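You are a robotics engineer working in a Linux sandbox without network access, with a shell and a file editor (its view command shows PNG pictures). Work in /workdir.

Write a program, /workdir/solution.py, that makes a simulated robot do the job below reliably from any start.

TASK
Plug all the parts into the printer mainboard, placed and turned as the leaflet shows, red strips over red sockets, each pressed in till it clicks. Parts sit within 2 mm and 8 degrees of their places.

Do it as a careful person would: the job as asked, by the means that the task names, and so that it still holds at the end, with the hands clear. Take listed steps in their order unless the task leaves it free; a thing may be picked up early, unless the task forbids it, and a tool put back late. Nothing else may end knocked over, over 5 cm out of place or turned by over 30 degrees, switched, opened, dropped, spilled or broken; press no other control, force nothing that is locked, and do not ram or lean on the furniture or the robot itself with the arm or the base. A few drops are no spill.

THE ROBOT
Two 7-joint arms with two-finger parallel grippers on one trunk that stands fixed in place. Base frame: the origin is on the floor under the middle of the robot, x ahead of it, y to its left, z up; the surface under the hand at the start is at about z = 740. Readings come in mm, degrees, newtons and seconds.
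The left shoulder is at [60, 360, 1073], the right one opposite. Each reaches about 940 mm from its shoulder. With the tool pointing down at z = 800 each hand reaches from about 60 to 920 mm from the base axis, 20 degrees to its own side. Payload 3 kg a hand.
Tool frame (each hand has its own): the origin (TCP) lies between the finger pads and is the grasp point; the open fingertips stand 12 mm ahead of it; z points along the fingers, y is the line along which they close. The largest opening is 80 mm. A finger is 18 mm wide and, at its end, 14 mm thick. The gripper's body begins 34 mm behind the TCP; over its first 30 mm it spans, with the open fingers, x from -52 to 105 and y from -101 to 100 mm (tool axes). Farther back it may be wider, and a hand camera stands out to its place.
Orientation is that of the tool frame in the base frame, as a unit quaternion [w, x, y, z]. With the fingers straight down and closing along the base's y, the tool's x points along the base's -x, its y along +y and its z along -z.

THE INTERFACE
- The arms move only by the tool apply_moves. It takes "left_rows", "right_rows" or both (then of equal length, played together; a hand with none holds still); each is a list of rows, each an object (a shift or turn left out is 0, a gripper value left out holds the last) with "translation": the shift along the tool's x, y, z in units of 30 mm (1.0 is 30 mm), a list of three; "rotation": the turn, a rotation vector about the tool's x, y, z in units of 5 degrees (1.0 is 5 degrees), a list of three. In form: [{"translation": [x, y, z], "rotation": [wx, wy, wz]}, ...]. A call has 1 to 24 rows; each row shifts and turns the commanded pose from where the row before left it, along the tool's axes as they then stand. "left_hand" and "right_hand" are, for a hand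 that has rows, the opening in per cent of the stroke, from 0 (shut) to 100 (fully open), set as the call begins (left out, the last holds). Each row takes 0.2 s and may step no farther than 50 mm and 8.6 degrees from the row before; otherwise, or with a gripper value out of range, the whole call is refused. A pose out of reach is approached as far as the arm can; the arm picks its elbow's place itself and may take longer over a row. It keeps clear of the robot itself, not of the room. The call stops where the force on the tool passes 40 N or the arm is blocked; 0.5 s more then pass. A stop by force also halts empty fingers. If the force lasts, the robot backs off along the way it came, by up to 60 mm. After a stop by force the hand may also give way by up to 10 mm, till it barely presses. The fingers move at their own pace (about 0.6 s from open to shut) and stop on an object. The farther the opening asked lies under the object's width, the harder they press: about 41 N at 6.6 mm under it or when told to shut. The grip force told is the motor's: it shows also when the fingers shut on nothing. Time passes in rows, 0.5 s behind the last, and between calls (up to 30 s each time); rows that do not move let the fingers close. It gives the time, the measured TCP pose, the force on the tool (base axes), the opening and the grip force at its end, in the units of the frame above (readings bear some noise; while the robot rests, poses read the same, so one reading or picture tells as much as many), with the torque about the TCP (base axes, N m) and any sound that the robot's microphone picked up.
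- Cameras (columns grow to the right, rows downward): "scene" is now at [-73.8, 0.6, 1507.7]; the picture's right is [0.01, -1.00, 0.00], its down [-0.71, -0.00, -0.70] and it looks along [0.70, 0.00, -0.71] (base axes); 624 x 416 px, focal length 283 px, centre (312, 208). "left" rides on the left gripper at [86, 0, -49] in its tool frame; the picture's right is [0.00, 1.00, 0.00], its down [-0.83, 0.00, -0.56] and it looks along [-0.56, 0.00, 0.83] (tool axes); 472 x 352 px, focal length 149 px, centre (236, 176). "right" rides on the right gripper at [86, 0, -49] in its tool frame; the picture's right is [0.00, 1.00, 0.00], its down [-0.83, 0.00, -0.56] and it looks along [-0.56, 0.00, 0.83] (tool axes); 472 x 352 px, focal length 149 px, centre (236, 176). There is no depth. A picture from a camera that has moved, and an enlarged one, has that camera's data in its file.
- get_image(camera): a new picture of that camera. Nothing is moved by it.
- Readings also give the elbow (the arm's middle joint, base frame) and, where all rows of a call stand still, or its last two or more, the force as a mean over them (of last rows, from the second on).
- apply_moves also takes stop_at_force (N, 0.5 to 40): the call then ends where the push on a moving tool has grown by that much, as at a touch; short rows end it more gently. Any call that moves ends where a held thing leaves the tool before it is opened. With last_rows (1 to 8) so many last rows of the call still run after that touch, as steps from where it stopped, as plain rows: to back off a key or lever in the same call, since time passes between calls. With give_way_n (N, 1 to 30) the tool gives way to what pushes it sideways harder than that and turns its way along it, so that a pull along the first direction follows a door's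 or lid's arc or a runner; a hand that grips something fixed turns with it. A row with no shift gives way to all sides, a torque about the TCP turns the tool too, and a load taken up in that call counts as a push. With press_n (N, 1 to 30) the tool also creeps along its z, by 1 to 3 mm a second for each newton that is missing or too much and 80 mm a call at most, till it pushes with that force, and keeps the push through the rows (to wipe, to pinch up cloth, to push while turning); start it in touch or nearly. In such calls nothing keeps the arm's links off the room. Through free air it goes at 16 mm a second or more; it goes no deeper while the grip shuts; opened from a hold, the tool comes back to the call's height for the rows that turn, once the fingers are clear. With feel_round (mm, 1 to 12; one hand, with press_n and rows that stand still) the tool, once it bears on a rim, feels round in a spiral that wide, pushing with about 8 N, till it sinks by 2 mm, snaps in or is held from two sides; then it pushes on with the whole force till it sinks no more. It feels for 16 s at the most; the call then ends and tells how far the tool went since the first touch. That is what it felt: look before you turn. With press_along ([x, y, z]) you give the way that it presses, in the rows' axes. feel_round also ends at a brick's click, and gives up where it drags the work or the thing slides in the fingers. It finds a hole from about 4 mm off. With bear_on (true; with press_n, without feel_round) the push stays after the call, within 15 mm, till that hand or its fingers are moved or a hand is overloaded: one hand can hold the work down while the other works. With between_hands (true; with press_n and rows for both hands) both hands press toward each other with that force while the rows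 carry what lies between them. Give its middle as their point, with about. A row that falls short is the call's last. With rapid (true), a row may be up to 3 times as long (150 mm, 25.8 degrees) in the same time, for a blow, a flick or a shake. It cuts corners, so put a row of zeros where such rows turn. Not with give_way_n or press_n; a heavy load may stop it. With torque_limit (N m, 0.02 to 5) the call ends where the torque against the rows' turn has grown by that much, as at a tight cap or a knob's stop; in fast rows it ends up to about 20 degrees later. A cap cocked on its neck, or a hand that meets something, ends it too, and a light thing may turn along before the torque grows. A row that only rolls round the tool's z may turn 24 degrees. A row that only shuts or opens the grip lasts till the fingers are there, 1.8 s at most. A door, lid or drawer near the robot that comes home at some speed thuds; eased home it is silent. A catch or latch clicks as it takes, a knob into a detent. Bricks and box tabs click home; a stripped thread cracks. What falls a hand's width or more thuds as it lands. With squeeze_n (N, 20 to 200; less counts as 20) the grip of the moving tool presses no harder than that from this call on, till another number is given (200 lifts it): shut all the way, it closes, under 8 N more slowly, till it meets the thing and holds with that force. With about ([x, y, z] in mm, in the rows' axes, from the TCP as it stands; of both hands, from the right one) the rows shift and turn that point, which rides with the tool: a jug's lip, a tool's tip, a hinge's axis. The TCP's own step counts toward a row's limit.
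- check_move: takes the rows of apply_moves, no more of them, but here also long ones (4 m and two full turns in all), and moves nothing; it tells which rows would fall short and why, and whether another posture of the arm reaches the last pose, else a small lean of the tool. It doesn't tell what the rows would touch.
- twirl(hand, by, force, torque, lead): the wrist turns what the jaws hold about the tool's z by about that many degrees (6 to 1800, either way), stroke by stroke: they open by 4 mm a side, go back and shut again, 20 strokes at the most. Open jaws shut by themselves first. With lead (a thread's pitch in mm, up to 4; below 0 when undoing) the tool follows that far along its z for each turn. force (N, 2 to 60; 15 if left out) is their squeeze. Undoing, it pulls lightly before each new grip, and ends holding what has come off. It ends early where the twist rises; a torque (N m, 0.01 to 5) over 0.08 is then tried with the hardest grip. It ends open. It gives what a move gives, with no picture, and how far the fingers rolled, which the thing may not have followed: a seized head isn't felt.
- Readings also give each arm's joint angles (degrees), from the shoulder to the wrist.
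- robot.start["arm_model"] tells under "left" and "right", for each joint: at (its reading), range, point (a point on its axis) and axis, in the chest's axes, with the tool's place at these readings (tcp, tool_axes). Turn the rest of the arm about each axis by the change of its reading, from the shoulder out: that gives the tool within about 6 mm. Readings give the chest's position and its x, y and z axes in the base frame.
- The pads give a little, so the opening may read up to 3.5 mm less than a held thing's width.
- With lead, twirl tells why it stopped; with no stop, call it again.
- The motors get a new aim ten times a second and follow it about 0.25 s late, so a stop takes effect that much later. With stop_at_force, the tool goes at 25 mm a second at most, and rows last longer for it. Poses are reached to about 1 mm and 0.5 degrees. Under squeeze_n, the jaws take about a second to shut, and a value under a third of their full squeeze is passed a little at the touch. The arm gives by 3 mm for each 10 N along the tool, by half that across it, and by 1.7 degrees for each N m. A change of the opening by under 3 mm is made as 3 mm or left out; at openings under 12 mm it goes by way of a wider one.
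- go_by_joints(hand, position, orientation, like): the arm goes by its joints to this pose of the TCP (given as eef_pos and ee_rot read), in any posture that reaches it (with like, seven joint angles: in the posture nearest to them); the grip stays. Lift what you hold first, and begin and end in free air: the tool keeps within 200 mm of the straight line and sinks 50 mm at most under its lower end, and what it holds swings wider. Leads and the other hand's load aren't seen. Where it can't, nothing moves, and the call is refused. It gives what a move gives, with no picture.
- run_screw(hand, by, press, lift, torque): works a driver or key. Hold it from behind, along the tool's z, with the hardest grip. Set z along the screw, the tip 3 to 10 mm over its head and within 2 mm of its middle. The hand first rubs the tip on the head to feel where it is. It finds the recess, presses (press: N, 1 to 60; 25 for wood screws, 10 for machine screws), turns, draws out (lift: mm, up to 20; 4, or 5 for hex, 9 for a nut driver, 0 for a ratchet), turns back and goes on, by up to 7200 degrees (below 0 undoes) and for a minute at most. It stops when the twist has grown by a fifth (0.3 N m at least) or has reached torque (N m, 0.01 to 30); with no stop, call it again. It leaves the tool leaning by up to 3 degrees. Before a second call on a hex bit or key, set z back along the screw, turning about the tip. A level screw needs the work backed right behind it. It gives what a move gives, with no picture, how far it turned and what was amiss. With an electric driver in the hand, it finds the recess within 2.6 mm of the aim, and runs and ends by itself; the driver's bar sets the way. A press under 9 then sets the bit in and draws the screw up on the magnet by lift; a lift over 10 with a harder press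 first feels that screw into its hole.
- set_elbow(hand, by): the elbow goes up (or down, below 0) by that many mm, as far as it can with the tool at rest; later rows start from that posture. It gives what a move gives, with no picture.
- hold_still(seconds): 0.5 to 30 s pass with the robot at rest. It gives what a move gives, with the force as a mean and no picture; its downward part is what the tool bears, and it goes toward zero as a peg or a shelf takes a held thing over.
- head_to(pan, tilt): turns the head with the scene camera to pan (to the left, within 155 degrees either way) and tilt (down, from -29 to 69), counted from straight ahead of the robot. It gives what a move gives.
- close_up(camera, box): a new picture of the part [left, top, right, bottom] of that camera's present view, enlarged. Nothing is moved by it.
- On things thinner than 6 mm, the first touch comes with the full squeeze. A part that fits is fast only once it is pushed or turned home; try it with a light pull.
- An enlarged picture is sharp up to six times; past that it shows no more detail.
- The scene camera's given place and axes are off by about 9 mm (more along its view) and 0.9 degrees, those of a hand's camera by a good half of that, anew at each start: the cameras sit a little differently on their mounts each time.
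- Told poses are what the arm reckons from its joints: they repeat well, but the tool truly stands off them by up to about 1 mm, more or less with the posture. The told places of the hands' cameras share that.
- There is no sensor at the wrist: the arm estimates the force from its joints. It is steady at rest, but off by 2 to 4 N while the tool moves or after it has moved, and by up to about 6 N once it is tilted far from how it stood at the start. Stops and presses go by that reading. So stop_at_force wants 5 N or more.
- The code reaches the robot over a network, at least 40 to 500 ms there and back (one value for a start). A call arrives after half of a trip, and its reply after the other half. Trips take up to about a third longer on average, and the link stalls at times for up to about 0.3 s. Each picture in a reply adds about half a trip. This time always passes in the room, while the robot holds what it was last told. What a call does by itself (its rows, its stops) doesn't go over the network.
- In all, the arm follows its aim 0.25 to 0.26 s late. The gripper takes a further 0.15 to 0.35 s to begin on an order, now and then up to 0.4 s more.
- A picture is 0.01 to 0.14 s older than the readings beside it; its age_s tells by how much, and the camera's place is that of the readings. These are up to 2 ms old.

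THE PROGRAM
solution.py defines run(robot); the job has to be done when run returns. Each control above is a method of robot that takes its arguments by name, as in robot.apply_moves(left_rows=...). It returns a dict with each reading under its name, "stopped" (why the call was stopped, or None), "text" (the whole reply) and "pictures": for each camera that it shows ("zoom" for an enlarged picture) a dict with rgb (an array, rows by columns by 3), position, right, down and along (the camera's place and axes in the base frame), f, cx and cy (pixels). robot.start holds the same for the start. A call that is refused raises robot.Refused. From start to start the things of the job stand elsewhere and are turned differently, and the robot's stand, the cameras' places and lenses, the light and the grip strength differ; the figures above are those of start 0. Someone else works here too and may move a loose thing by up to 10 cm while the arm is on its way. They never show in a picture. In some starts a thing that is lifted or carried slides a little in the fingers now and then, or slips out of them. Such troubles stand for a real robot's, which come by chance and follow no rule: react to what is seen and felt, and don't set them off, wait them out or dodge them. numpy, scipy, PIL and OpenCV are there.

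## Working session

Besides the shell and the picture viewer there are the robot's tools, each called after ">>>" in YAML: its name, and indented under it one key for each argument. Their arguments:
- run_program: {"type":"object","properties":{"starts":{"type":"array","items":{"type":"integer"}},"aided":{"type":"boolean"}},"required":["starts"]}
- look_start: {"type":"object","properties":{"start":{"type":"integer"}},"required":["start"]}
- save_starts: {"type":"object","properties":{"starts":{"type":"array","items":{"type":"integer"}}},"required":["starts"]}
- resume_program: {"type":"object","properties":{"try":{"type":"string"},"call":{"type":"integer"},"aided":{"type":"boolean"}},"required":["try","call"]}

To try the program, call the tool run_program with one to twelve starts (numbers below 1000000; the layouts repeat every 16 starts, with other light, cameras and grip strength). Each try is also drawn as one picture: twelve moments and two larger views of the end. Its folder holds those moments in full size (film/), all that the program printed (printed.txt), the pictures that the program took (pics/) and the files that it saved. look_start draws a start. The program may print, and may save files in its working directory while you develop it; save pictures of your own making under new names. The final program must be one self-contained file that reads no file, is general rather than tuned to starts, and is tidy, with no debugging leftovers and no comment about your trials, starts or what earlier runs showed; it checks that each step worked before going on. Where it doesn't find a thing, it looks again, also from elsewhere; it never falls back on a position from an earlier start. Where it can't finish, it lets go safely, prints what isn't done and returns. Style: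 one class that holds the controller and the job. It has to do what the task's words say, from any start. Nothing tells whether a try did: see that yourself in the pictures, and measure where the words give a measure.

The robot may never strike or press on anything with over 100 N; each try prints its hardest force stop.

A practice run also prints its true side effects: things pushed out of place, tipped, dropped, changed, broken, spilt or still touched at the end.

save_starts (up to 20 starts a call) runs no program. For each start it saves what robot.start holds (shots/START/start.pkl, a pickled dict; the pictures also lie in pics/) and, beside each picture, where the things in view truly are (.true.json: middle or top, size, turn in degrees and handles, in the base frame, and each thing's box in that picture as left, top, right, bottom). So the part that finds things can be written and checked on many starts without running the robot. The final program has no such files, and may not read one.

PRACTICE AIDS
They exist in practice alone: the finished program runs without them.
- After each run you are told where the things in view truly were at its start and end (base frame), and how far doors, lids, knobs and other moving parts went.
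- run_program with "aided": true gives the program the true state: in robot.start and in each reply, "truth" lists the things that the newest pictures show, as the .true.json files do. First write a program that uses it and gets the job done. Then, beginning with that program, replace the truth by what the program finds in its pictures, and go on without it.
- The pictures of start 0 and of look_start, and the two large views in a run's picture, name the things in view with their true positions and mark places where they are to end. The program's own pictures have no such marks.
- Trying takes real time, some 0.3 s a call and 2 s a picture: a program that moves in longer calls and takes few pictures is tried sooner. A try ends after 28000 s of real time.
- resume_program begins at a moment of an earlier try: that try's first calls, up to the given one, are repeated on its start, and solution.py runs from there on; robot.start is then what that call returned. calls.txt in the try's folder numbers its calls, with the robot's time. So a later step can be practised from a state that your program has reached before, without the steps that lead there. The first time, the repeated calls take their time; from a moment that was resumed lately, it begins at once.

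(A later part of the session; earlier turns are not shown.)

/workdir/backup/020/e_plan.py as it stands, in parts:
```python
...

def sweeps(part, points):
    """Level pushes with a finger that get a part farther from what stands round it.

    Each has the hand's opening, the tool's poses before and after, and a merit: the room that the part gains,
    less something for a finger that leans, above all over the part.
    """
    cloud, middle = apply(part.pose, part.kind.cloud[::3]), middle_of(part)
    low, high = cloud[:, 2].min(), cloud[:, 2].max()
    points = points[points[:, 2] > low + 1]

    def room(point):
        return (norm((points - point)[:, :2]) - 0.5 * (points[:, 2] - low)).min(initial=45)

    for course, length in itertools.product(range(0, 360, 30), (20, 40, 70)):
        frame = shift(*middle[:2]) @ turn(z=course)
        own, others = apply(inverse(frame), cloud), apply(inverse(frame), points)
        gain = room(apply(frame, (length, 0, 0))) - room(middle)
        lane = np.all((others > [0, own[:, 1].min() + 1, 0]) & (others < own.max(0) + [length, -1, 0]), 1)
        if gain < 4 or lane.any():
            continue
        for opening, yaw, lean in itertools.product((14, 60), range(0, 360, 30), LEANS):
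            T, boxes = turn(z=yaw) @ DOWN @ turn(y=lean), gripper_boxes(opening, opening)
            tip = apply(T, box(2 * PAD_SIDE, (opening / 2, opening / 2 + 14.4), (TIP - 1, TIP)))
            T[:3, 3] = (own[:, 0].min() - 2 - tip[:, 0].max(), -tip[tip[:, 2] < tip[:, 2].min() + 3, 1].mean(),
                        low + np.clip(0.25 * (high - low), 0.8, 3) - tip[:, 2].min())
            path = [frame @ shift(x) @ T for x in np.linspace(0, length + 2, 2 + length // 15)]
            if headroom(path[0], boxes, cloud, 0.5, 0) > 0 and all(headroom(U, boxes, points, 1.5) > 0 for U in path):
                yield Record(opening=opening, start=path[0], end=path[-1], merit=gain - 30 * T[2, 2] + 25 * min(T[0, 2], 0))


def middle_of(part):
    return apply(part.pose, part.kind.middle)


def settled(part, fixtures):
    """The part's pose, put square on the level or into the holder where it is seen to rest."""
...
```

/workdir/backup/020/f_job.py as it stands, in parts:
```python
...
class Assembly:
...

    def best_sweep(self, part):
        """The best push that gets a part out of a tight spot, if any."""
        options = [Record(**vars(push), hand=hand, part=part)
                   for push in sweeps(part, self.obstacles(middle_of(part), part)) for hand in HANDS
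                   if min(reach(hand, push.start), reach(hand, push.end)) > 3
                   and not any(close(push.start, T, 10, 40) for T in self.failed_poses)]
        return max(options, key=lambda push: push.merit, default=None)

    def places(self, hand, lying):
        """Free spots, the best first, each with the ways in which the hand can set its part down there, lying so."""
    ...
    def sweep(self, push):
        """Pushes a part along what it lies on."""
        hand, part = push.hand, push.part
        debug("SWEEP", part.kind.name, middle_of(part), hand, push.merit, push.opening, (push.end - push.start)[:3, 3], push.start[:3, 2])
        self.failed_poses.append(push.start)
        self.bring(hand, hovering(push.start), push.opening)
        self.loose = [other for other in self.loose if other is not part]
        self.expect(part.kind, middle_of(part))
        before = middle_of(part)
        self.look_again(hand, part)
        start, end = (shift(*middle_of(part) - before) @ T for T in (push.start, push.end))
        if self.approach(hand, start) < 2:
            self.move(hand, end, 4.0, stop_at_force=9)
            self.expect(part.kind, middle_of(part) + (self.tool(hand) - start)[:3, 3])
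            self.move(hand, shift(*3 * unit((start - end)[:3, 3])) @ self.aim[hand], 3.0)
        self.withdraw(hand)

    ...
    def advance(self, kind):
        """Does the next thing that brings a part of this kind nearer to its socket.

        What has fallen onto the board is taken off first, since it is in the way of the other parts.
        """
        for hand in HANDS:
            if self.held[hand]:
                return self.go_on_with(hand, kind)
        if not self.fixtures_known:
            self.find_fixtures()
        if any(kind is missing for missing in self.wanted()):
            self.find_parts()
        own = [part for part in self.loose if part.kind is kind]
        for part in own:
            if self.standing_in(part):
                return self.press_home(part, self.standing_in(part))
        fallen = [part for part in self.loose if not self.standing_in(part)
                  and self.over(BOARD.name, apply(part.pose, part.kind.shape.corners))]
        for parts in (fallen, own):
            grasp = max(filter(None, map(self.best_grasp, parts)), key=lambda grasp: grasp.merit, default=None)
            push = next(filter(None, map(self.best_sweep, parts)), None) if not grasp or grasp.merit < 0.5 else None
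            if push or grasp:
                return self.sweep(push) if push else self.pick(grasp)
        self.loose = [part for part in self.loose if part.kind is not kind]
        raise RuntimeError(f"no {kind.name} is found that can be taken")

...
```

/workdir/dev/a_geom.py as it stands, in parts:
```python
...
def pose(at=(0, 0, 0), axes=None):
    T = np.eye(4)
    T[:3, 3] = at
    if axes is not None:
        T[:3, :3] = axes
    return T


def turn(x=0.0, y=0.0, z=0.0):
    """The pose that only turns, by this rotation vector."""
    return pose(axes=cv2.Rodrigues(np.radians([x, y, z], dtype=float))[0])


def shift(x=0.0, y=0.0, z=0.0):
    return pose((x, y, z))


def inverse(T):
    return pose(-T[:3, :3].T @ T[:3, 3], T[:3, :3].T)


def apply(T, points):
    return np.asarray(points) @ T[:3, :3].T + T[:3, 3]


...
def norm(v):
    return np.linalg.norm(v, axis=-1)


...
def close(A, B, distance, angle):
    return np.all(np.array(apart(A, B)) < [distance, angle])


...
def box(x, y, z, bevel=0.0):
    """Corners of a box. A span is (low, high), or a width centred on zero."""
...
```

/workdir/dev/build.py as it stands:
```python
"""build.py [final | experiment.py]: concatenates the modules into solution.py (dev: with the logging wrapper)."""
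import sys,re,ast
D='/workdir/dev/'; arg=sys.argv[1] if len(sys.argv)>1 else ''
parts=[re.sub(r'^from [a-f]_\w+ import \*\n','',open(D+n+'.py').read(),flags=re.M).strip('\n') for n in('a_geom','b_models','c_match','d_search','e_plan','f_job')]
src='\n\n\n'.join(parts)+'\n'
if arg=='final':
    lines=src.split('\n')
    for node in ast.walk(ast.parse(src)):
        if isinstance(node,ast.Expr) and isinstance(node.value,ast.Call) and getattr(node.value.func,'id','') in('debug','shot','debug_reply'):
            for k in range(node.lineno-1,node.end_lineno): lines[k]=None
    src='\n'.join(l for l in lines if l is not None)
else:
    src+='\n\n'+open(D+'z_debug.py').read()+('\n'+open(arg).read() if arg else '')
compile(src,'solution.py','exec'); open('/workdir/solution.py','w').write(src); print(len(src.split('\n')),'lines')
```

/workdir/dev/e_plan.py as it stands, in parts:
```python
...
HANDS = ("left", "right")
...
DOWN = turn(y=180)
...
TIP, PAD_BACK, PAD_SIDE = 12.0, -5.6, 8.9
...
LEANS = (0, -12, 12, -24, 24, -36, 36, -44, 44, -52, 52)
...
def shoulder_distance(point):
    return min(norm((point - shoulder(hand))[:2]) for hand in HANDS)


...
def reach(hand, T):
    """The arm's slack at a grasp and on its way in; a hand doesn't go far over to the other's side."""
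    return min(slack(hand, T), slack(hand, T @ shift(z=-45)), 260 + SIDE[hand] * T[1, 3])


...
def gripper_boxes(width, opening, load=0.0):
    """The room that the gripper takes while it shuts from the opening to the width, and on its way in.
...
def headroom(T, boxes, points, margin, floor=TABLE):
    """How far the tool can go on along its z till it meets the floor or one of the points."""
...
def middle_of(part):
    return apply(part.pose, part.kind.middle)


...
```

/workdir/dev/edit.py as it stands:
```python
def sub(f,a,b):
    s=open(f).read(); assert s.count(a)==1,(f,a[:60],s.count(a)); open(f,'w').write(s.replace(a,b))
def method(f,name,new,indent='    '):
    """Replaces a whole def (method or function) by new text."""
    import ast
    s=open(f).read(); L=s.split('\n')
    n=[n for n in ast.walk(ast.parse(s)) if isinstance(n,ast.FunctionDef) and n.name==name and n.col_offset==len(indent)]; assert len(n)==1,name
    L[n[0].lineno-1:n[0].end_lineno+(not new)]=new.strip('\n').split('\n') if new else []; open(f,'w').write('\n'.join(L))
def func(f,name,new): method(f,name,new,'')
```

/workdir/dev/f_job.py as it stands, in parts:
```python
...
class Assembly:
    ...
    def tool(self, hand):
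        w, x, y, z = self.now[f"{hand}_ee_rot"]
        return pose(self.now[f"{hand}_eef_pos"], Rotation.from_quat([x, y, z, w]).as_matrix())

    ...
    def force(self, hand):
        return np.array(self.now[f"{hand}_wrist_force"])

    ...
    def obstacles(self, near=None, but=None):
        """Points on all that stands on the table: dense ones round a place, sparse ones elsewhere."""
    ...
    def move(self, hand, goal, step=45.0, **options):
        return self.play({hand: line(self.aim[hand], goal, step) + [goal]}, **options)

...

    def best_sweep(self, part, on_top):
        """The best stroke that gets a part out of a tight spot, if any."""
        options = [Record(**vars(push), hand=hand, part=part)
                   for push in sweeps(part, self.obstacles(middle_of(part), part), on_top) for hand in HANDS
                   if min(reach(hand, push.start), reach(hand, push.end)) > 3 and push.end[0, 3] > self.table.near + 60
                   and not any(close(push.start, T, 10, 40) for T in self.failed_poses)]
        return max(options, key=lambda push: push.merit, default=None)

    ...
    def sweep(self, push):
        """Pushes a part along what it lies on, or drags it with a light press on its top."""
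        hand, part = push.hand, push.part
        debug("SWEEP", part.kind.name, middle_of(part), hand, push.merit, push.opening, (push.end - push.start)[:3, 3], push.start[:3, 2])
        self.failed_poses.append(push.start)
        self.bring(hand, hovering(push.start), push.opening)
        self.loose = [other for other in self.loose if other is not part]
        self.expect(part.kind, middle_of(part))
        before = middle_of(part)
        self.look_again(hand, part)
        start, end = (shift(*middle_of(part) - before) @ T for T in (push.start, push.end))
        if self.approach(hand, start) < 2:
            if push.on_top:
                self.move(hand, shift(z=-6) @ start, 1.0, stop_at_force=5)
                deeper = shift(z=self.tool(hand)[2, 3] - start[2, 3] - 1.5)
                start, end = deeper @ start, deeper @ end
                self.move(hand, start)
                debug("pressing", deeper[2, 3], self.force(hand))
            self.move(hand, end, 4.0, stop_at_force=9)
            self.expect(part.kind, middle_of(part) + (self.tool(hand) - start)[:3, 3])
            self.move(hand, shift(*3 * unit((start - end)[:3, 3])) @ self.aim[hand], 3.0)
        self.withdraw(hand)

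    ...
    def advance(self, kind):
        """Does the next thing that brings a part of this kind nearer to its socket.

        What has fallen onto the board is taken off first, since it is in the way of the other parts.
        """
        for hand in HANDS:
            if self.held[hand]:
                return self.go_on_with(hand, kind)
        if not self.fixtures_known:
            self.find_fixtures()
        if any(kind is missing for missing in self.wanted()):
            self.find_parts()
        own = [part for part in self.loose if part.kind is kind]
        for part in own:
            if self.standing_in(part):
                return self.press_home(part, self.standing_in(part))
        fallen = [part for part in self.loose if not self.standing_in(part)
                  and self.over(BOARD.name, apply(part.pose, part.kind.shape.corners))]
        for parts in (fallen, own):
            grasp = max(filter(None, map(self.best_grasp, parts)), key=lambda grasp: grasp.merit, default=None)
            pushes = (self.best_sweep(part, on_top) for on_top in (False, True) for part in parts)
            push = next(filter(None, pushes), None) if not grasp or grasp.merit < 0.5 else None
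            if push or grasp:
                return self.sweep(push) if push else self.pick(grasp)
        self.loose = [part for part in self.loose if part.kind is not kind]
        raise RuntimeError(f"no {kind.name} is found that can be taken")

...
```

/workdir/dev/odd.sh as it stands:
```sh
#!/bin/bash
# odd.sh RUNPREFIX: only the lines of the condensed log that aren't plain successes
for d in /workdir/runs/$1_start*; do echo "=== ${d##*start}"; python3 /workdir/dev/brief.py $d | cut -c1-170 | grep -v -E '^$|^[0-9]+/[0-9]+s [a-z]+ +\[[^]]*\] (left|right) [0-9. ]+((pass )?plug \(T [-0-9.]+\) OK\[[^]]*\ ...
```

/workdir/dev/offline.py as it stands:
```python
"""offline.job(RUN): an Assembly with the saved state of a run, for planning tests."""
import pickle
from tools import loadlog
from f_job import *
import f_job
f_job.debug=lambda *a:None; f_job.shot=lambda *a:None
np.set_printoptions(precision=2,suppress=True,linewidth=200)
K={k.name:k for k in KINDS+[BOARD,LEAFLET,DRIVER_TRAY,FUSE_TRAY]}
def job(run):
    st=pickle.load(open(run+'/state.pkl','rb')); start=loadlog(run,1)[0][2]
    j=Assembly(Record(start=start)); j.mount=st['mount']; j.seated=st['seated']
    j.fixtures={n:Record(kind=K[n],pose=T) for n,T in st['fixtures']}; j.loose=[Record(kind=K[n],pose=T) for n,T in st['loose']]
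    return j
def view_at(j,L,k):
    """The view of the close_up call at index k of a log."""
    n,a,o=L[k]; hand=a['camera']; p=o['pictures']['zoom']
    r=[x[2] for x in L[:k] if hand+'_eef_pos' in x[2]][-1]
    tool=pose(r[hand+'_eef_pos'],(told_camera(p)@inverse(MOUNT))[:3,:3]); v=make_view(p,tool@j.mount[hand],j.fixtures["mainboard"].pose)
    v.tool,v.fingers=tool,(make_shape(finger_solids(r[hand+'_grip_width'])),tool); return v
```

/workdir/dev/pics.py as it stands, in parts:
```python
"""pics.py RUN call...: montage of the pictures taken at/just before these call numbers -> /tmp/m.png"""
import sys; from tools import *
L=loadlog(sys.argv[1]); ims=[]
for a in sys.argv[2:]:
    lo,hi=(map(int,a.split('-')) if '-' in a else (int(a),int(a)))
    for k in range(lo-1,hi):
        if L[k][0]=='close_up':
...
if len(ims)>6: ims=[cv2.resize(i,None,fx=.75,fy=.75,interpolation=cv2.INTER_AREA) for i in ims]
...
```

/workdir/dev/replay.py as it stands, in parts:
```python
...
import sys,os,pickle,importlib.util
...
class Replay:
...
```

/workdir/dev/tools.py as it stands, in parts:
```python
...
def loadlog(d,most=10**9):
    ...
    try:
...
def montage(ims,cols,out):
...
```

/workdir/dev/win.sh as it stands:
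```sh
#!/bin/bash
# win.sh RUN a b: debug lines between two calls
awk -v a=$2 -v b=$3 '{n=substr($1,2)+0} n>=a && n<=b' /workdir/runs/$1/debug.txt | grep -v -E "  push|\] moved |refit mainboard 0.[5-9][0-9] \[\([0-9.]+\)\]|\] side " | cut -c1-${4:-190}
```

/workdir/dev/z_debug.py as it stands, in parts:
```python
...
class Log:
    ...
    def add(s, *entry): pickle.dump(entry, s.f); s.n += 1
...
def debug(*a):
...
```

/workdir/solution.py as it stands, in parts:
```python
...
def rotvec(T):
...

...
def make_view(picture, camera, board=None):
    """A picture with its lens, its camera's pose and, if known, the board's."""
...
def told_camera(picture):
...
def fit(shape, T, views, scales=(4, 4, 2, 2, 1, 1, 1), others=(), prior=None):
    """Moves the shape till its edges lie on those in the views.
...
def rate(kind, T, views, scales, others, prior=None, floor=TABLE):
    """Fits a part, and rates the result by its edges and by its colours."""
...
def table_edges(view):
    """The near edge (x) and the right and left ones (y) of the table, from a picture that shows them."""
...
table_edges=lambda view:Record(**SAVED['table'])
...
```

```bash
cd /workdir; python3 dev/pics.py runs/024_start100 9 23-27 41-46 57-64 295; cd dev; python3 - <<'EOF'
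from tools import *
L=loadlog('../runs/024_start100')
for k in list(range(13,19))+list(range(48,58)):
    n,a,o=L[k]
    if 'left_eef_pos' in o: print(k+1,n,len(a.get('left_rows',[])),o['left_eef_pos'],o['left_wrist_force'],o['left_grip_width'],o.get('heard'))
EOF
```

```text
14 apply_moves 12 [690.3, 58.4, 771.9] [-0.2, 0.2, 3.9] 60.1 None
15 apply_moves 8 [690.3, 58.2, 770.5] [0.3, 0.3, 4.1] 60.1 None
16 apply_moves 2 [690.7, 58.1, 770.3] [0.5, 1.3, 6.3] 60.1 None
17 apply_moves 20 [691.9, 57.9, 770.4] [0.6, 0.5, 5.4] 59.9 None
18 apply_moves 2 [689.3, 59.0, 770.1] [1.1, 1.3, 6.7] 60.1 None
19 apply_moves 7 [689.0, 59.2, 808.4] [0.9, -1.2, 0.9] 60.1 None
49 apply_moves 11 [674.6, 126.6, 773.0] [0.1, -1.9, 2.8] 59.7 None
50 apply_moves 8 [675.5, 126.4, 770.4] [0.2, 0.3, 2.7] 59.7 None
51 apply_moves 2 [674.6, 127.6, 769.8] [0.1, -0.3, 5.0] 59.7 None
52 apply_moves 20 [679.3, 130.0, 770.2] [0.5, 1.1, 5.4] 59.5 None
53 apply_moves 4 [677.4, 128.4, 769.6] [-0.5, 1.3, 2.3] 59.7 None
54 apply_moves 7 [677.7, 129.1, 810.7] [1.0, -0.7, 1.5] 59.7 None
55 apply_moves 18 [626.9, 40.7, 854.1] [1.8, 1.7, 2.2] 79.7 None
57 apply_moves 8 [708.5, 99.4, 817.4] [0.6, 0.1, 3.1] 79.7 None
```

View /tmp/m.png

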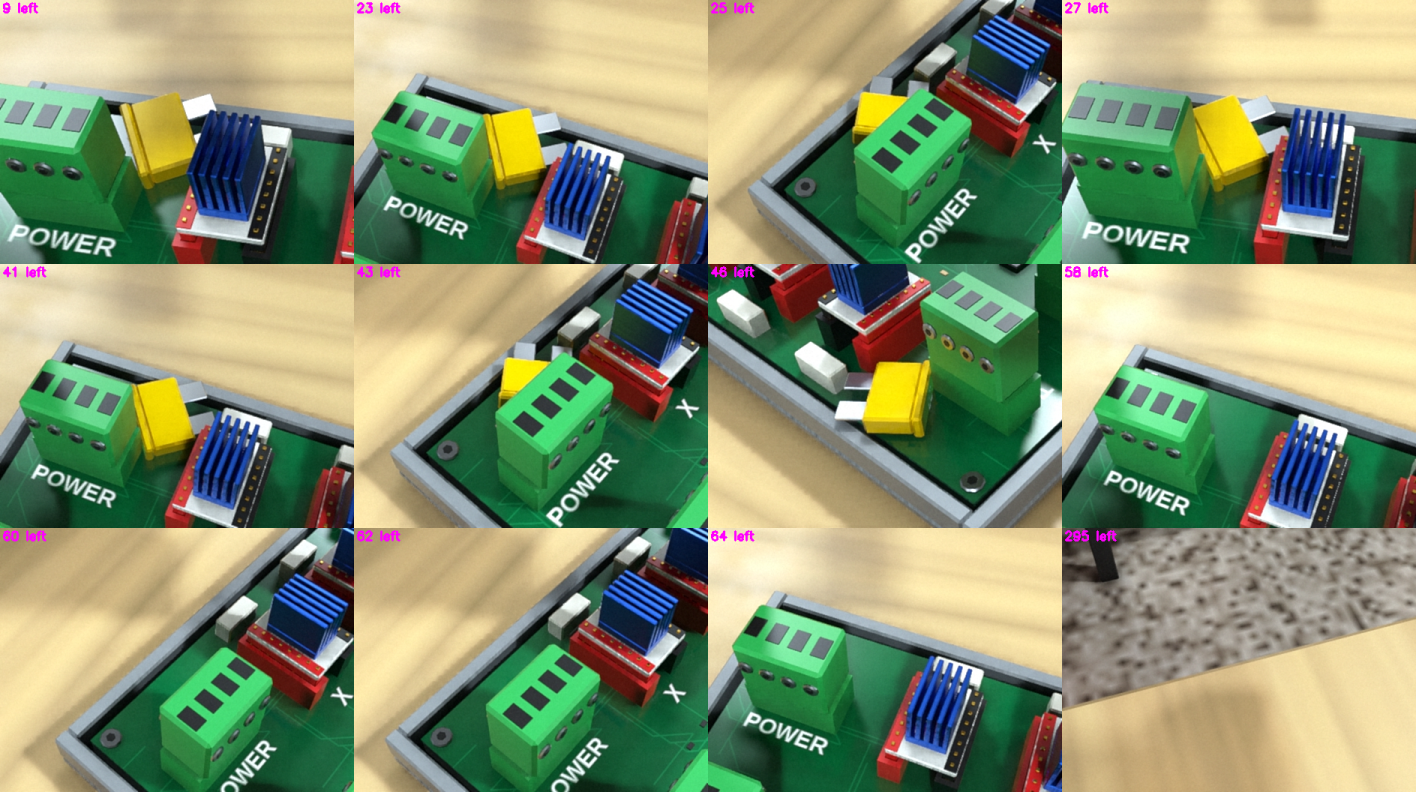

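```bash
cd /workdir/dev; cat > /tmp/e8.py <<'EOF'
from edit import *
func('e_plan.py','sweeps','''
def sweeps(part, points):
    """Level pushes with one finger or both that get a part into the open and within easy reach.

    Each has the hand's opening, the tool's poses before and after, and a merit: what the part gains,
    less something for a finger that leans, above all over the part, or that pushes with a corner.
    """
    cloud, middle = apply(part.pose, part.kind.cloud[::3]), middle_of(part)
    low, high = cloud[:, 2].min(), cloud[:, 2].max()
    points = points[points[:, 2] > low + 1]

    def ease(point):
        room = (norm((points - point)[:, :2]) - 0.5 * (points[:, 2] - low)).min(initial=45)
        return room - 1.5 * max(shoulder_distance(point) - 770, 0)

    for course, length in itertools.product(range(0, 360, 30), (20, 40, 70)):
        frame = shift(*middle[:2]) @ turn(z=course)
        own, others = apply(inverse(frame), cloud), apply(inverse(frame), points)
        gain = ease(apply(frame, (length, 0, 0))) - ease(middle)
        lane = np.all((others > [0, own[:, 1].min() + 1, 0]) & (others < own.max(0) + [length, -1, 0]), 1)
        if gain < 4 or lane.any():
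            continue
        for opening, yaw, lean in itertools.product((6, 14, 60), range(0, 360, 30), LEANS):
            both, outer = opening == 6, opening / 2 + 14.4
            if both and yaw % 180:
                continue
            T, boxes = turn(z=yaw) @ DOWN @ turn(y=lean), gripper_boxes(opening, opening)
            tip = apply(T, box(2 * PAD_SIDE, (-outer if both else opening / 2, outer), (TIP - 1, TIP)))
            T[:3, 3] = (own[:, 0].min() - 2 - tip[:, 0].max(), -tip[tip[:, 2] < tip[:, 2].min() + 3, 1].mean(),
                        low + np.clip(0.25 * (high - low), 0.8, 3) - tip[:, 2].min())
            path = [frame @ shift(x) @ T for x in np.linspace(0, length + 2, 2 + length // 15)]
            if headroom(path[0], boxes, cloud, 0.5, 0) > 0 and all(headroom(U, boxes, points, 1.5) > 0 for U in path):
                merit = gain * (1 if both else 0.7 if yaw % 90 == 0 else 0.5) - 30 * T[2, 2] + 25 * min(T[0, 2], 0)
                yield Record(opening=opening, start=path[0], end=path[-1], merit=merit)
''')
f='f_job.py'
method(f,'best_sweep','''
    def best_sweep(self, part):
        """The best push that gets a part out of a tight spot, if any."""
        options = [Record(**vars(push), hand=hand, part=part)
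                   for push in sweeps(part, self.obstacles(middle_of(part), part)) for hand in HANDS
                   if min(reach(hand, push.start), reach(hand, push.end)) > 3 and push.end[0, 3] > self.table.near + 60
                   and not any(close(push.start, T, 10, 40) for T in self.failed_poses)]
        return max(options, key=lambda push: push.merit, default=None)
''')
sub(f,'''        """Pushes a part along what it lies on, or drags it with a light press on its top."""''','''        """Pushes a part along what it lies on."""''')
sub(f,'''            if push.on_top:
                self.move(hand, shift(z=-6) @ start, 1.0, stop_at_force=5)
                deeper = shift(z=self.tool(hand)[2, 3] - start[2, 3] - 1.5)
                start, end = deeper @ start, deeper @ end
                self.move(hand, start)
                debug("pressing", deeper[2, 3], self.force(hand))
''','')
sub(f,'''            pushes = (self.best_sweep(part, on_top) for on_top in (False, True) for part in parts)
            push = next(filter(None, pushes), None) if not grasp or grasp.merit < 0.5 else None
''','''            push = next(filter(None, map(self.best_sweep, parts)), None) if not grasp or grasp.merit < 0.5 else None
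''')
EOF
PYTHONPATH=.:$PYTHONPATH python3 /tmp/e8.py; cd ..; python3 dev/build.py; bash dev/odd.sh 023 2>&1 | grep -v start100 | cut -c1-170 | head -40; grep -h -B3 -A3 "passed its limit" runs/023_start105/debug.txt | cut -c1-170 | head -30
```

```text
2082 lines
=== 100
337/446s stepp [ 844 -264 747] right 6.55 2 pass 
 352 !! advance Run a move was stopped: stopped in row 9 (right hand): the held thing left the too 
481/650s wirel [ 579 -279 746] right 12.24 
 484 !! advance Run the wireless module isn't where it was 
614/848s heate [440 49 747] left 11.00 2 pass 
 628 !! advance Run a move was stopped: stopped in row 7 (left hand): the held thing left the tool 
817/1126s termi [859 312 746] left 10.47 2 pass plug 
 857 !! advance Run the terminal block met something over its socket 
 926 !! advance Run no terminal block is found that can be taken 
 980 !! advance Run no terminal block is found that can be taken 
 1046 !! advance Run no terminal block is found that can be taken 
 1099 !! advance Run no terminal block is found that can be taken 
1219/1773s yello [754 131 742] left 5.37 23 pass 
 1236 !! advance Run a move was stopped: stopped in row 5 (left hand): the held thing left the tool 
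=== 101
341/440s stepp [833 3 747] right 3.64 3 
 355 !! advance Run a move was stopped: stopped in row 9 (right hand): the held thing left the too 
946/1311s blue [776 271 755] left 16.00 1 plug (T 0.12) OK[] sweep 
=== 103
423/593s wirel [ 482 -178 746] right 12.24 
 426 !! advance Run the wireless module isn't where it was 
=== 104
98/187s stepp [ 636 -239 757] right 16.00 plug (F 5.16) OFFSET (T 0.37) OK[] 
=== 105
40N 
 99 !! advance Run a move was stopped: stopped in row 9 (right hand): the force on the tool passe 
750/1077s yello [533 391 742] left 8.39 26 pass plug 40N (T -0.06) OK[] 
=== 106
532/809s heate [779 266 751] left 10.68 2 pass plug (F -0.44) OFFSET (F -0.25) 
934/1398s blue [726 321 754] left 16.00 1 
 937 !! advance Run the blue fuse isn't where it was 
=== 107
=== 98
[94 152]   -> stepper driver [707.33 -55.54 747.22] 104.99
[98 159] inspect blue [ 863.84 -266.78  749.21] [('stepper driver', (0.24), 34), ('wireless module', (0.69), 262)]
[98 159]   -> wireless module [ 872.14 -264.08  746.58] 0.00
[99 164] REPLY None stopped in row 9 (right hand): the force on the tool passed its limit at 40 N (the readings are from after the stop); the commanded pose is now the me
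[99 164] SETBACK advance Run a move was stopped: stopped in row 9 (right hand): the force on the tool passed its limit at 40 N (the readings are from after the stop); the
[103 170] rough [(array([595., -11.]), -81), (array([783., -13.]), -88), (array([626., 242.]), -91), (array([ 625., -241.]), -82)]
[106 177] refit mainboard 0.66 [(0.66), (0.15), (0.12), (0.66), (0.66), (0.66), (0.66), (0.66)]
[106 177] refit mainboard 0.66 [(0.22), (0.29), (0.66), (0.35), (0.12)]
--
[809 1162]   push 3.04 [-3.5 -1.8 16.1]
[810 1162]   push 3.04 [-2.7 -2.4 19.6]
[811 1163]   push 3.04 [-3.2 -2.9 21.5]
[812 1164] REPLY snap stopped in row 1 (right hand): the force on the tool passed its limit at 40 N (the readings are from after the stop); the commanded pose is now the 
[812 1164] pushed True -0.06 [-0.5  0.9  0.5]
[813 1166] ERROR yellow fuse [-0.06  0.08 -0.05] (0, 0)
[817 1170] refit mainboard 0.73 [(0.73)]
```

```bash
cd /workdir; dev/win.sh 023_start105 20 120 | grep -E "fixtures|inspect|SETB|elbow" | cut -c1-200 | tail -12; cd dev; python3 - <<'EOF'
from tools import *
from offline import *
L=loadlog('../runs/023_start105',110)
for k in range(93,103):
    n,a,o=L[k]
    if 'right_eef_pos' in o: print(k+1,n,[ (h,len(a.get(h+'_rows',[]))) for h in HANDS],o['right_eef_pos'],o['right_ee_rot'],o['right_wrist_force'],o['right_joint angles'],o['right_elbow'],o['left_eef_pos'])
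print(L[98][2]['text'][:900])
a=L[98][1]; w,x,y,z=L[96][2]['right_ee_rot']; T=pose(L[96][2]['right_eef_pos'],Rotation.from_quat([x,y,z,w]).as_matrix())
for r in a['right_rows']:
    T=T@pose(np.array(r['translation'])*30,turn(*np.array(r['rotation'])*5)[:3,:3]); print(T[:3,3].round(),T[:3,2].round(2),T[:3,0].round(2),end=' | ')
EOF
cd ..; dev/win.sh 023_start106 570 640 | grep -v -E "refit|elbow" | cut -c1-150 | head -30
```

```text
[61 94] inspect green [777.22 252.83 745.7 ] [('terminal block', (0.62), 225)]
[65 101] inspect yellow [584.13 177.85 764.65] [('memory card', (0.89), 170)]
[69 107] inspect green [411.16 183.77 745.1 ] [('terminal block', (0.75), 315)]
[73 113] inspect blue [418.03  40.61 749.33] [('stepper driver', (0.7), 338), ('wireless module', (0.12), 2)]
[77 121] inspect red [737.52 140.87 741.79] [('red fuse', (0.71), 196)]
[82 131] inspect blue [ 696.26 -396.71  750.  ] []
[86 136] inspect blue [ 661.1  -242.07  761.98] [('stepper driver', (0.75), 281), ('wireless module', (0.13), 7)]
[90 144] inspect blue [ 584.85 -240.75  762.63] [('stepper driver', (0.76), 270), ('wireless module', (0.21), 11)]
[94 152] inspect blue [701.69 -51.76 748.83] [('stepper driver', (0.56), 217), ('wireless module', (0.14), 4)]
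[98 159] inspect blue [ 863.84 -266.78  749.21] [('stepper driver', (0.24), 34), ('wireless module', (0.69), 262)]
[99 164] SETBACK advance Run a move was stopped: stopped in row 9 (right hand): the force on the tool passed its limit at 40 N (the readings are from after the stop); the commanded pose is n
[113 191] fixtures [(array([595. , -11.3, 739.5]), (-81.2)), (array([781.3,  -7.6, 740.6]), (-91.1)), (array([624.5, 239.9, 739. ]), (-90.1)), (array([ 623.1, -241.4,  739.5]), (-91.9))]
95 apply_moves [('left', 0), ('right', 8)] [807.3, -273.1, 860.5] [0.103, -0.104, 0.989, 0.013] [0.3, 0.7, -0.3] [2.5, 45.1, 4.8, 86.6, -3.1, 36.6, -4.2] [340.9, -341.0, 1237.9] [540.9, 520.5, 909.6]
97 apply_moves [('left', 0), ('right', 9)] [851.2, -288.6, 837.5] [0.092, -0.51, 0.853, 0.052] [-1.5, 2.2, -0.4] [-8.1, 60.8, 18.6, 62.7, -7.3, 51.8, -57.1] [375.1, -378.0, 1159.1] [540.8, 520.7, 909.6]
99 apply_moves [('left', 0), ('right', 10)] [880.7, -553.4, 832.2] [0.186, -0.074, 0.98, 0.002] [-0.1, 2.0, -1.8] [-18.2, 65.1, 7.0, 57.7, 2.3, 37.4, -26.6] [368.2, -451.1, 1131.9] [540.7, 520.8, 909.5]
100 apply_moves [('left', 0), ('right', 10)] [539.6, -521.3, 910.7] [0.001, 0.257, 0.966, -0.001] [0.2, 1.0, -0.3] [-12.9, 7.4, -5.6, 136.0, 1.0, 36.5, 10.6] [176.8, -395.1, 1376.0] [540.8, 520.6, 909.7]
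101 apply_moves [('left', 13), ('right', 13)] [540.6, -71.4, 1071.6] [0.104, 0.001, 0.995, 0.002] [0.6, 1.2, -1.8] [11.5, -2.8, 20.7, 124.6, -7.0, 48.0, 36.6] [113.9, -319.1, 1392.0] [539.8, 228.3, 1069.7]
time: 163.7
left_eef_pos: [540.7, 520.8, 909.5]
left_ee_rot: [0.0, -0.256, 0.967, 0.001]
left_wrist_force: [0.6, 0.8, -0.4]
left_wrist_torque: [0.02, 0.18, 0.02]
left_grip_width: 80.1
left_grasp_force: 0.0
left_joint angles: [-4.1, 7.8, -14.2, 135.8, 3.0, 36.5, 9.2]
left_elbow: [179.9, 389.0, 1375.1]
right_eef_pos: [880.7, -553.4, 832.2]
right_ee_rot: [0.186, -0.074, 0.98, 0.002]
right_wrist_force: [-0.1, 2.0, -1.8]
right_wrist_torque: [-0.1, 0.02, -0.05]
right_grip_width: 80.1
right_grasp_force: 0.1
right_joint angles: [-18.2, 65.1, 7.0, 57.7, 2.3, 37.4, -26.6]
right_elbow: [368.2, -451.1, 1131.9]
right joints allow a turn about the tool's z of: [160.0, -200.0]
chest position: [0.1, 0.0, 1073.1]
chest axes: [[1.0, -0.0001, 0.0], [0.0001, 1.0, -0.0001], [0.0, 0.0001, 1.0]]
head pan, tilt: [3.4, 49.2]
stops so far: 1, the hardest at 40 N
stopped in row 9 (right hand): the force on the too
[ 853. -308.  837.] [ 0.13  0.17 -0.98] [-0.52 -0.83 -0.21] | [ 857. -347.  836.] [ 0.17  0.16 -0.97] [-0.62 -0.75 -0.23] | [ 862. -387.  835.] [ 0.21  0.14 -0.97] [-0.71 -0.66 -0.25] | [ 866. -426.  834.] [ 0.25  0.11 -0.96] [-0.79 -0.55 -0.27] | [ 870. -465.  833.] [ 0.29  0.09 -0.95] [-0.85 -0.44 -0.3 ] | [ 874. -504.  832.] [ 0.32  0.07 -0.94] [-0.89 -0.31 -0.33] | [ 878. -543.  831.] [ 0.36  0.04 -0.93] [-0.92 -0.18 -0.36] | [ 882. -582.  830.] [ 0.39  0.01 -0.92] [-0.92 -0.05 -0.39] | [ 884. -602.  830.] [ 0.41 -0.01 -0.91] [-0.91  0.01 -0.41] | [ 884. -602.  830.] [ 0.41 -0.01 -0.91] [-0.91  0.01 -0.41] | [572 873] in hand 2 heater relay 0.70 18.70 [ 0.37  0.08 -0.3 ] [-0.06 -0.04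 -0.33] along -0.48
[576 878] in hand 2 heater relay 0.66 18.70 [-0.05 -0.04 -0.07] [ 0.05 -0.45  0.19] along -0.00
[598 902] pushed False -0.44 [-4.  -4.2 28.1]
[599 903] ERROR heater relay [-0.98  1.2  -0.44] (0, 0)
[602 903] in hand 2 heater relay 0.68 18.70 [ 0.07  0.05 -0.51] [-0.41 -0.29  0.37] along -0.37
[602 903] OFFSET [-0.59  0.68  0.05]
[616 919] pushed False -0.25 [-4.5 -4.4 35.5]
[627 940] inspect orange [641.79  77.35 768.28] [('heater relay', (0.62), 182)]
[627 940]   -> heater relay [641.77  76.96 770.43] 180.00
[627 940] PICK heater relay [641.77  76.96 770.43] left 11.14 28.08 [ 0.    0.02 -3.  ] [0. 0. 1.] [ 0. -0. -1.]
[629 945] again heater relay 0.68 303.43 [-0.04  0.79  0.07] [-0.39  0.15  0.05]
[634 954] approached [-0.37  0.06 -0.35]
[635 954] again heater relay 0.55 273.70 [-0.07  0.1   0.1 ] [-0.31  0.13 -0.  ]
[637 957] gripped 19.00 20.08 32.80 [ 0.3  0.4 -0.8]
[640 961] in hand 1 heater relay 0.73 19.00 [-0.29 -0.09  0.28] [-0.07  0.6  -0.03] along 0.40
[640 961] PASS heater relay left -0.36 [-0. -1.  0.]
```

```bash
cd /workdir; ls runs/023_start105 runs/023_start105/pics | head -14; grep -E "relay" runs/023_start106/debug.txt | head -16 | cut -c1-170; cd dev; python3 - <<'EOF'
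from tools import *
L=loadlog('../runs/023_start105',60); s=L[0][2]['pictures']['scene']['rgb'][:,:,::-1]
ims=[cv2.resize(s,(528,352))]+[np.ascontiguousarray(e[2]['pictures']['zoom']['rgb'][::-1,::-1,::-1]) for e in L if e[0]=='close_up'][9:12]
im=np.hstack(ims[:1]+ims[2:4]); cv2.imwrite('/tmp/a.png',im)
EOF
cd ..; python3 dev/pics.py runs/023_start106 533-576; cd dev;  python3 - <<'EOF'
import cv2,numpy as np
a=cv2.imread('/tmp/a.png'); b=cv2.imread('/tmp/m.png')[:528]; w=max(a.shape[1],b.shape[1])
cv2.imwrite('/tmp/m.png',np.vstack([np.pad(x,((0,0),(0,w-x.shape[1]),(0,0))) for x in (a,b)]))
EOF
```

```text
runs/023_start105:
calls.txt
debug.txt
film
film.png
log.pkl
pics
printed.txt
shots
solution.py
state.pkl

runs/023_start105/pics:
000_left.json
[67 109] inspect orange [775.7  262.77 750.87] [('heater relay', (0.39), 47)]
[484 744] inspect orange [776.33 262.81 750.52] [('heater relay', (0.59), 122)]
[484 744]   -> heater relay [779.07 266.75 751.75] 90.00
[532 809] PICK heater relay [779.07 266.75 751.75] left 10.68 28.08 [-14.01   0.02   0.82] [ 0.99  0.   -0.14] [ 0.04  0.13 -0.99]
[535 817] again heater relay 0.64 296.56 [ 0.1   0.36 -0.1 ] [ 0.04  0.1  -0.04]
[542 827] again heater relay 0.49 275.60 [0.12 0.04 0.11] [-0.02  0.03 -0.09]
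[547 834] in hand 1 heater relay 0.38 19.00 [-1.42 -0.11  0.63] [0.36 0.13 0.09] along 1.53
[547 834] PASS heater relay left -0.93 [ 0.   -0.66 -0.75]
[549 838] in hand 1 heater relay 0.49 19.00 [-1.33  0.04  0.92] [-0.12 -0.01 -0.03] along 1.61
[552 846] again heater relay 0.73 330.45 [ 0.37 -1.87  1.06] [ 0.21  0.2  -0.07]
[558 855] again heater relay 0.54 318.06 [-0.08  0.65 -0.15] [-0.24  0.17 -0.14]
[565 866] in hand 1 heater relay 0.63 18.70 [ 0.51  0.1  -0.29] [0.01 0.19 0.48] along -0.58
[565 866] PLUG heater relay right 6 0 20
[572 873] in hand 2 heater relay 0.70 18.70 [ 0.37  0.08 -0.3 ] [-0.06 -0.04 -0.33] along -0.48
[576 878] in hand 2 heater relay 0.66 18.70 [-0.05 -0.04 -0.07] [ 0.05 -0.45  0.19] along -0.00
[599 903] ERROR heater relay [-0.98  1.2  -0.44] (0, 0)
```

View /tmp/m.png

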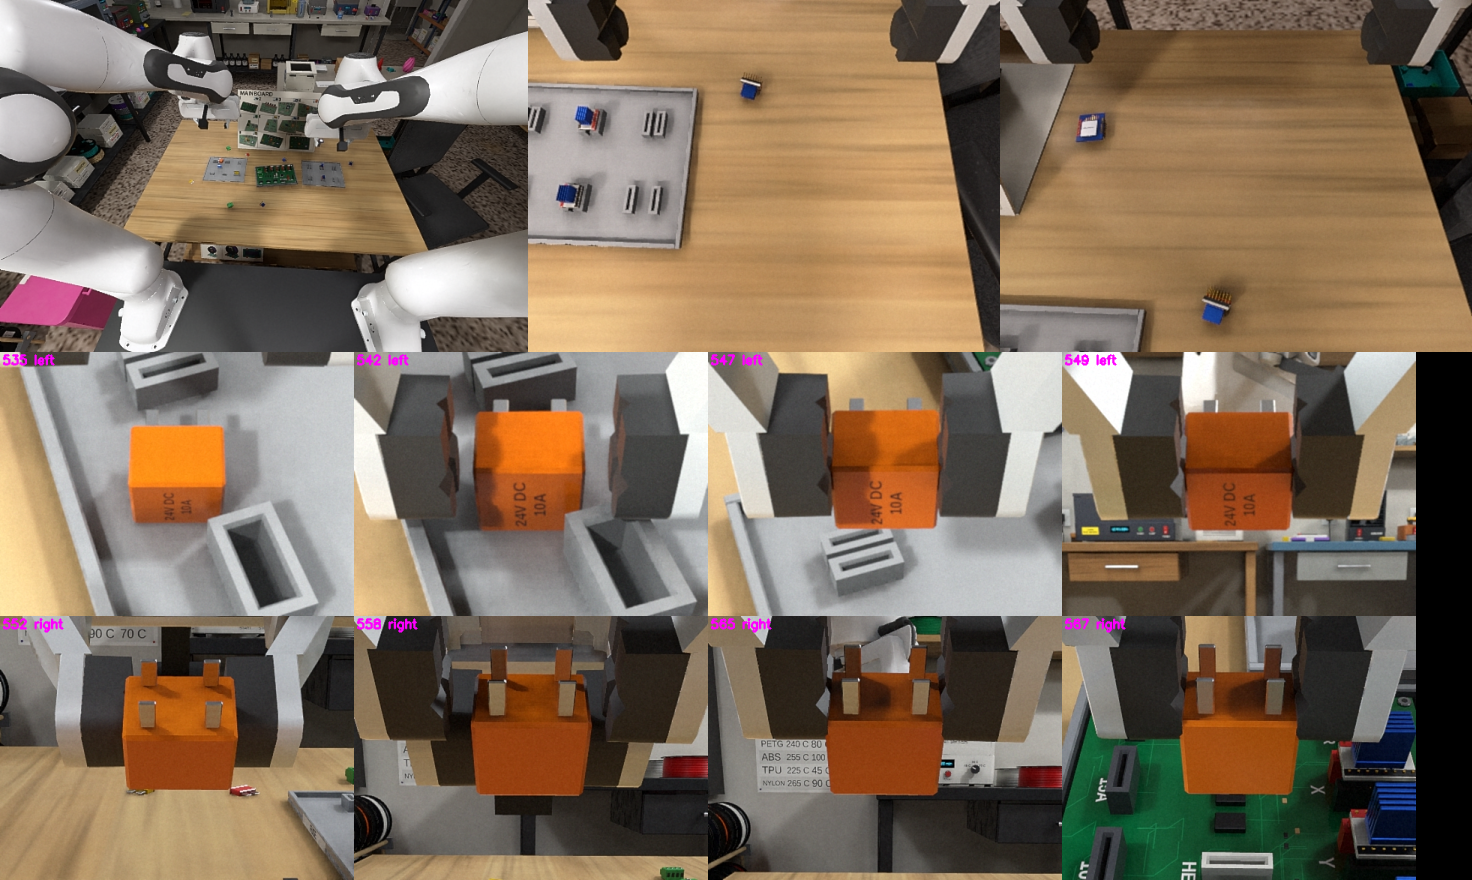

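```bash
cd /workdir/dev; cat > way.py <<'EOF'
"""way.py RUN: replays a run with its own solution.py, and logs the merits of turned twins at each in-hand fit."""
import sys,os,pickle,importlib.util
from replay import *
from tools import loadlog
run=os.path.abspath(sys.argv[1]); log=loadlog(run); d='/tmp/replay_'+os.path.basename(run); os.makedirs(d,exist_ok=True); os.chdir(d)
spec=importlib.util.spec_from_file_location('solution',run+'/solution.py'); m=importlib.util.module_from_spec(spec); spec.loader.exec_module(m); out=[]
def shot(name,shape,T,views,others=()):
    for k in m.KINDS:
        tw=[U for U in k.twins if m.norm(m.rotvec(U))>45]
        if k.shape is shape and name=='in hand' and tw:
            r=[m.rate(k,T@U,views,(2,2,1,1),others,None,-np.inf) for U in [np.eye(4)]+tw]
            out.append((k.name,'%d:%.2f'%(len(views),max(f.merit for f in r[1:])/max(r[0].merit,1))))
m.shot=shot
m.run(Replay(log))
for k in m.KINDS: print(k.name[:6],' '.join(o[1] for o in out if o[0]==k.name))
EOF
(timeout 500 python3 way.py ../runs/023_start107 2>&1 | tail -9 | cut -c1-200 > /tmp/w1.txt &  timeout 500 python3 way.py ../runs/023_start106 2>&1 | tail -9 | cut -c1-200 > /tmp/w2.txt; wait); cat /tmp/w1.txt /tmp/w2.txt; python3 - <<'EOF'
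from tools import *
from offline import *
import glob
o=[]
for d in sorted(glob.glob('/workdir/runs/02[013]_start*')):
    s=loadlog(d,1)[0][2]['pictures']['scene']; t=table_edges(make_view(s,told_camera(s))); o.append('%d/%d'%(t.right,t.left))
print(' '.join(o))
EOF
```

```text
steppe 
wirele 
heater 
termin 
yellow 
blue f 
red fu 
memory 
All parts are plugged in.
steppe 1:0.92 2:0.90 2:0.88 1:0.90 2:0.91 2:0.93 1:0.88 1:1.00 1:0.91 2:0.91 2:0.87 1:1.04 1:1.00 1:0.86 2:0.87 2:0.85 1:0.84 1:0.90 1:0.92 2:0.87 2:0.89
wirele 1:0.37 1:0.49 2:0.46 2:0.47
heater 1:1.70 1:1.70 1:1.09 2:1.13 2:1.15 2:0.97 1:0.91 1:0.96 1:0.90 2:0.68 2:0.72
termin 
yellow 1:0.45 1:0.26 2:0.30 2:0.41
blue f 2:0.52 2:0.44
red fu 1:0.32 1:0.25 1:0.29 2:0.46 2:0.74
memory 2:0.59 2:0.52
-535/660 -545/660 -600/610 -550/665 -500/705 -435/760 -595/595 -550/655 -545/660 -585/615 -545/675 -565/645 -580/675 -535/670 -625/590 -570/645 -545/660 -585/615 -550/650 -625/580 -590/585 -560/640 -510/705 -625/590
```

```bash
cd /workdir/dev; sed -n '/^def table_edges/,$p' d_search.py; python3 - <<'EOF'
from tools import *
from offline import *
import glob
ims=[];seen=set()
for d in sorted(glob.glob('/workdir/runs/0[12][0-9]_start*'),reverse=True):
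    k=int(d.split('start')[-1])%16
    if k in seen or '024' in d or not os.path.exists(d+'/state.pkl'): continue
    seen.add(k); s=loadlog(d,1)[0][2]['pictures']['scene']; v=make_view(s,told_camera(s)); t=table_edges(v); j=job(d)
    im=np.ascontiguousarray(s['rgb'][:,:,::-1])
    P=np.array([(t.near+750,t.right,740),(t.near,t.right,740),(t.near,t.left,740),(t.near+750,t.left,740)]); q=apply(inverse(v.camera),P)@v.lens.T; q=(q[:,:2]/q[:,2:]).astype(np.int32)
    cv2.polylines(im,[q],False,(255,0,255),1); im=np.ascontiguousarray(im[90:330,60:560]); cv2.putText(im,'%d r%d l%d b%d'%(k,t.right,t.left,j.fixtures['mainboard'].pose[1,3]),(3,16),0,.55,(0,255,255),2); ims.append((k,cv2.resize(im,None,fx=.8,fy=.8,interpolation=cv2.INTER_AREA)))
montage([i for _,i in sorted(ims,key=lambda e:e[0])],4,'/tmp/m.png')
EOF
```

```text
def table_edges(view):
    """The near edge (x) and the right and left ones (y) of the table, from a picture that shows them."""
    xs, ys = np.arange(540, 0, -5.0), np.arange(-900, 901, 5.0)
    grid = project(view, np.stack(np.broadcast_arrays(xs[:, None], ys, TABLE), -1)).astype(np.float32)
    rgb = cv2.remap(cv2.GaussianBlur(view.rgb, (0, 0), 1), grid, None, cv2.INTER_LINEAR)
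    tint = rgb / (rgb.sum(2, keepdims=True) + 1)
    wood = norm(tint - np.median(tint[:20, np.abs(ys) < 300], (0, 1))) < 0.045
    rows = np.argmax(np.cumsum(wood[:, np.abs(ys) < 420].mean(1) - 0.7))
    across = np.cumsum(wood[:rows + 1].mean(0) - 0.4)
    return Record(near=xs[rows], right=ys[np.argmin(across)], left=ys[np.argmax(across)])Traceback (most recent call last):
  File "<stdin>", line 7, in <module>
NameError: name 'os' is not defined. Did you forget to import 'os'?
```

View /tmp/m.png

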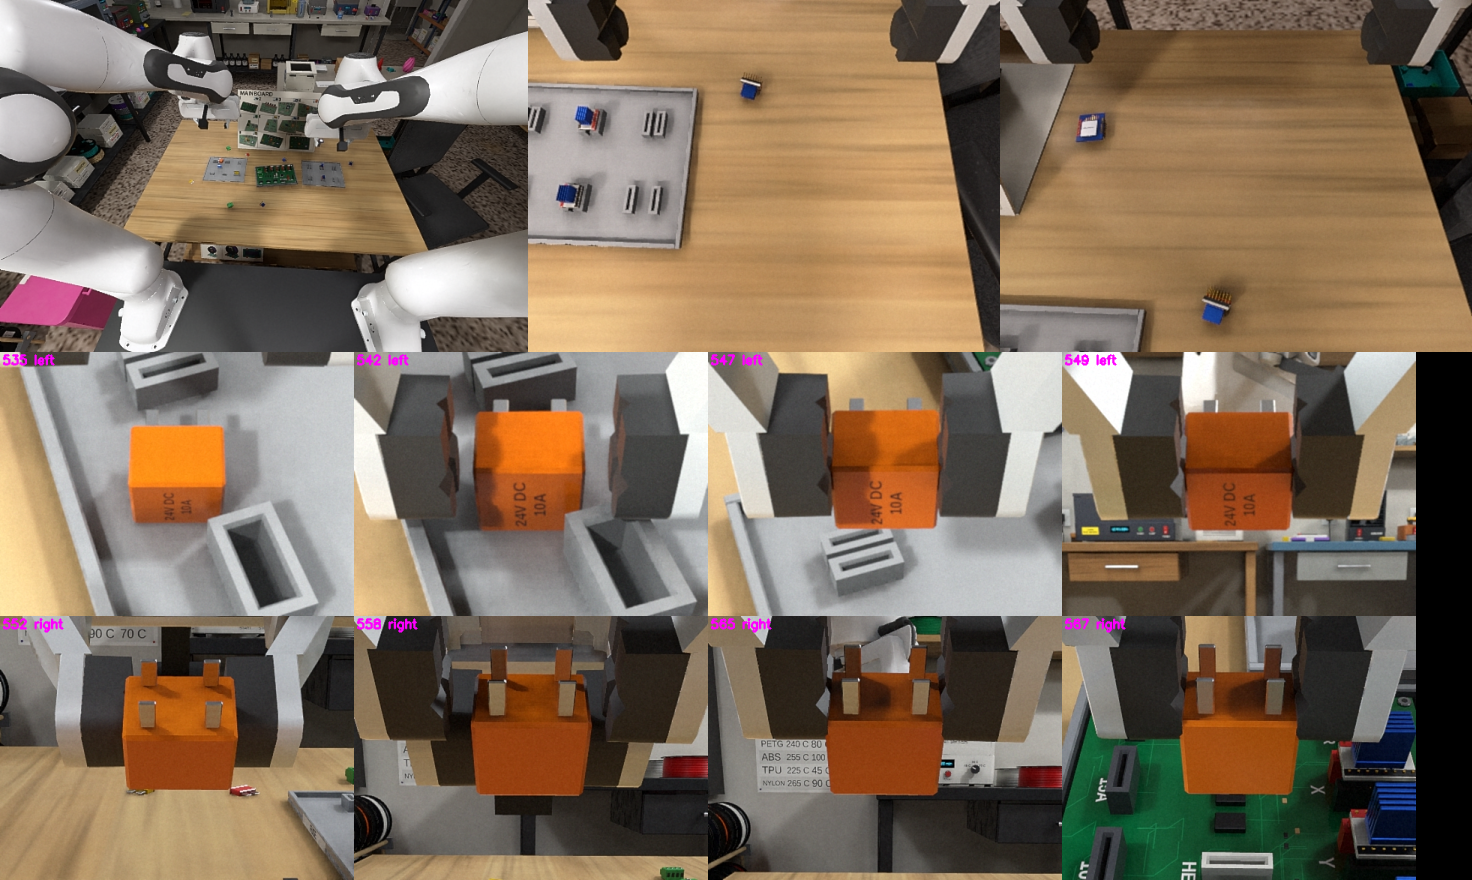

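```bash
cd /workdir/dev; python3 - <<'EOF'
from tools import *
from offline import *
import glob,os
ims=[];seen=set()
for d in sorted(glob.glob('/workdir/runs/0[12][0-9]_start*'),reverse=True):
    k=int(d.split('start')[-1])%16
    if k in seen or '024' in d or not os.path.exists(d+'/state.pkl'): continue
    seen.add(k); s=loadlog(d,1)[0][2]['pictures']['scene']; v=make_view(s,told_camera(s)); t=table_edges(v); j=job(d)
    im=np.ascontiguousarray(s['rgb'][:,:,::-1])
    P=np.array([(t.near+750,t.right,740),(t.near,t.right,740),(t.near,t.left,740),(t.near+750,t.left,740)]); q=apply(inverse(v.camera),P)@v.lens.T; q=(q[:,:2]/q[:,2:]).astype(np.int32)
    cv2.polylines(im,[q],False,(255,0,255),1); im=np.ascontiguousarray(im[90:330,60:560]); cv2.putText(im,'%d r%d l%d b%d'%(k,t.right,t.left,j.fixtures['mainboard'].pose[1,3]),(3,16),0,.55,(0,255,255),2); ims.append((k,cv2.resize(im,None,fx=.8,fy=.8,interpolation=cv2.INTER_AREA)))
montage([i for _,i in sorted(ims,key=lambda e:e[0])],4,'/tmp/m.png')
EOF
```

```text
(no output)
```

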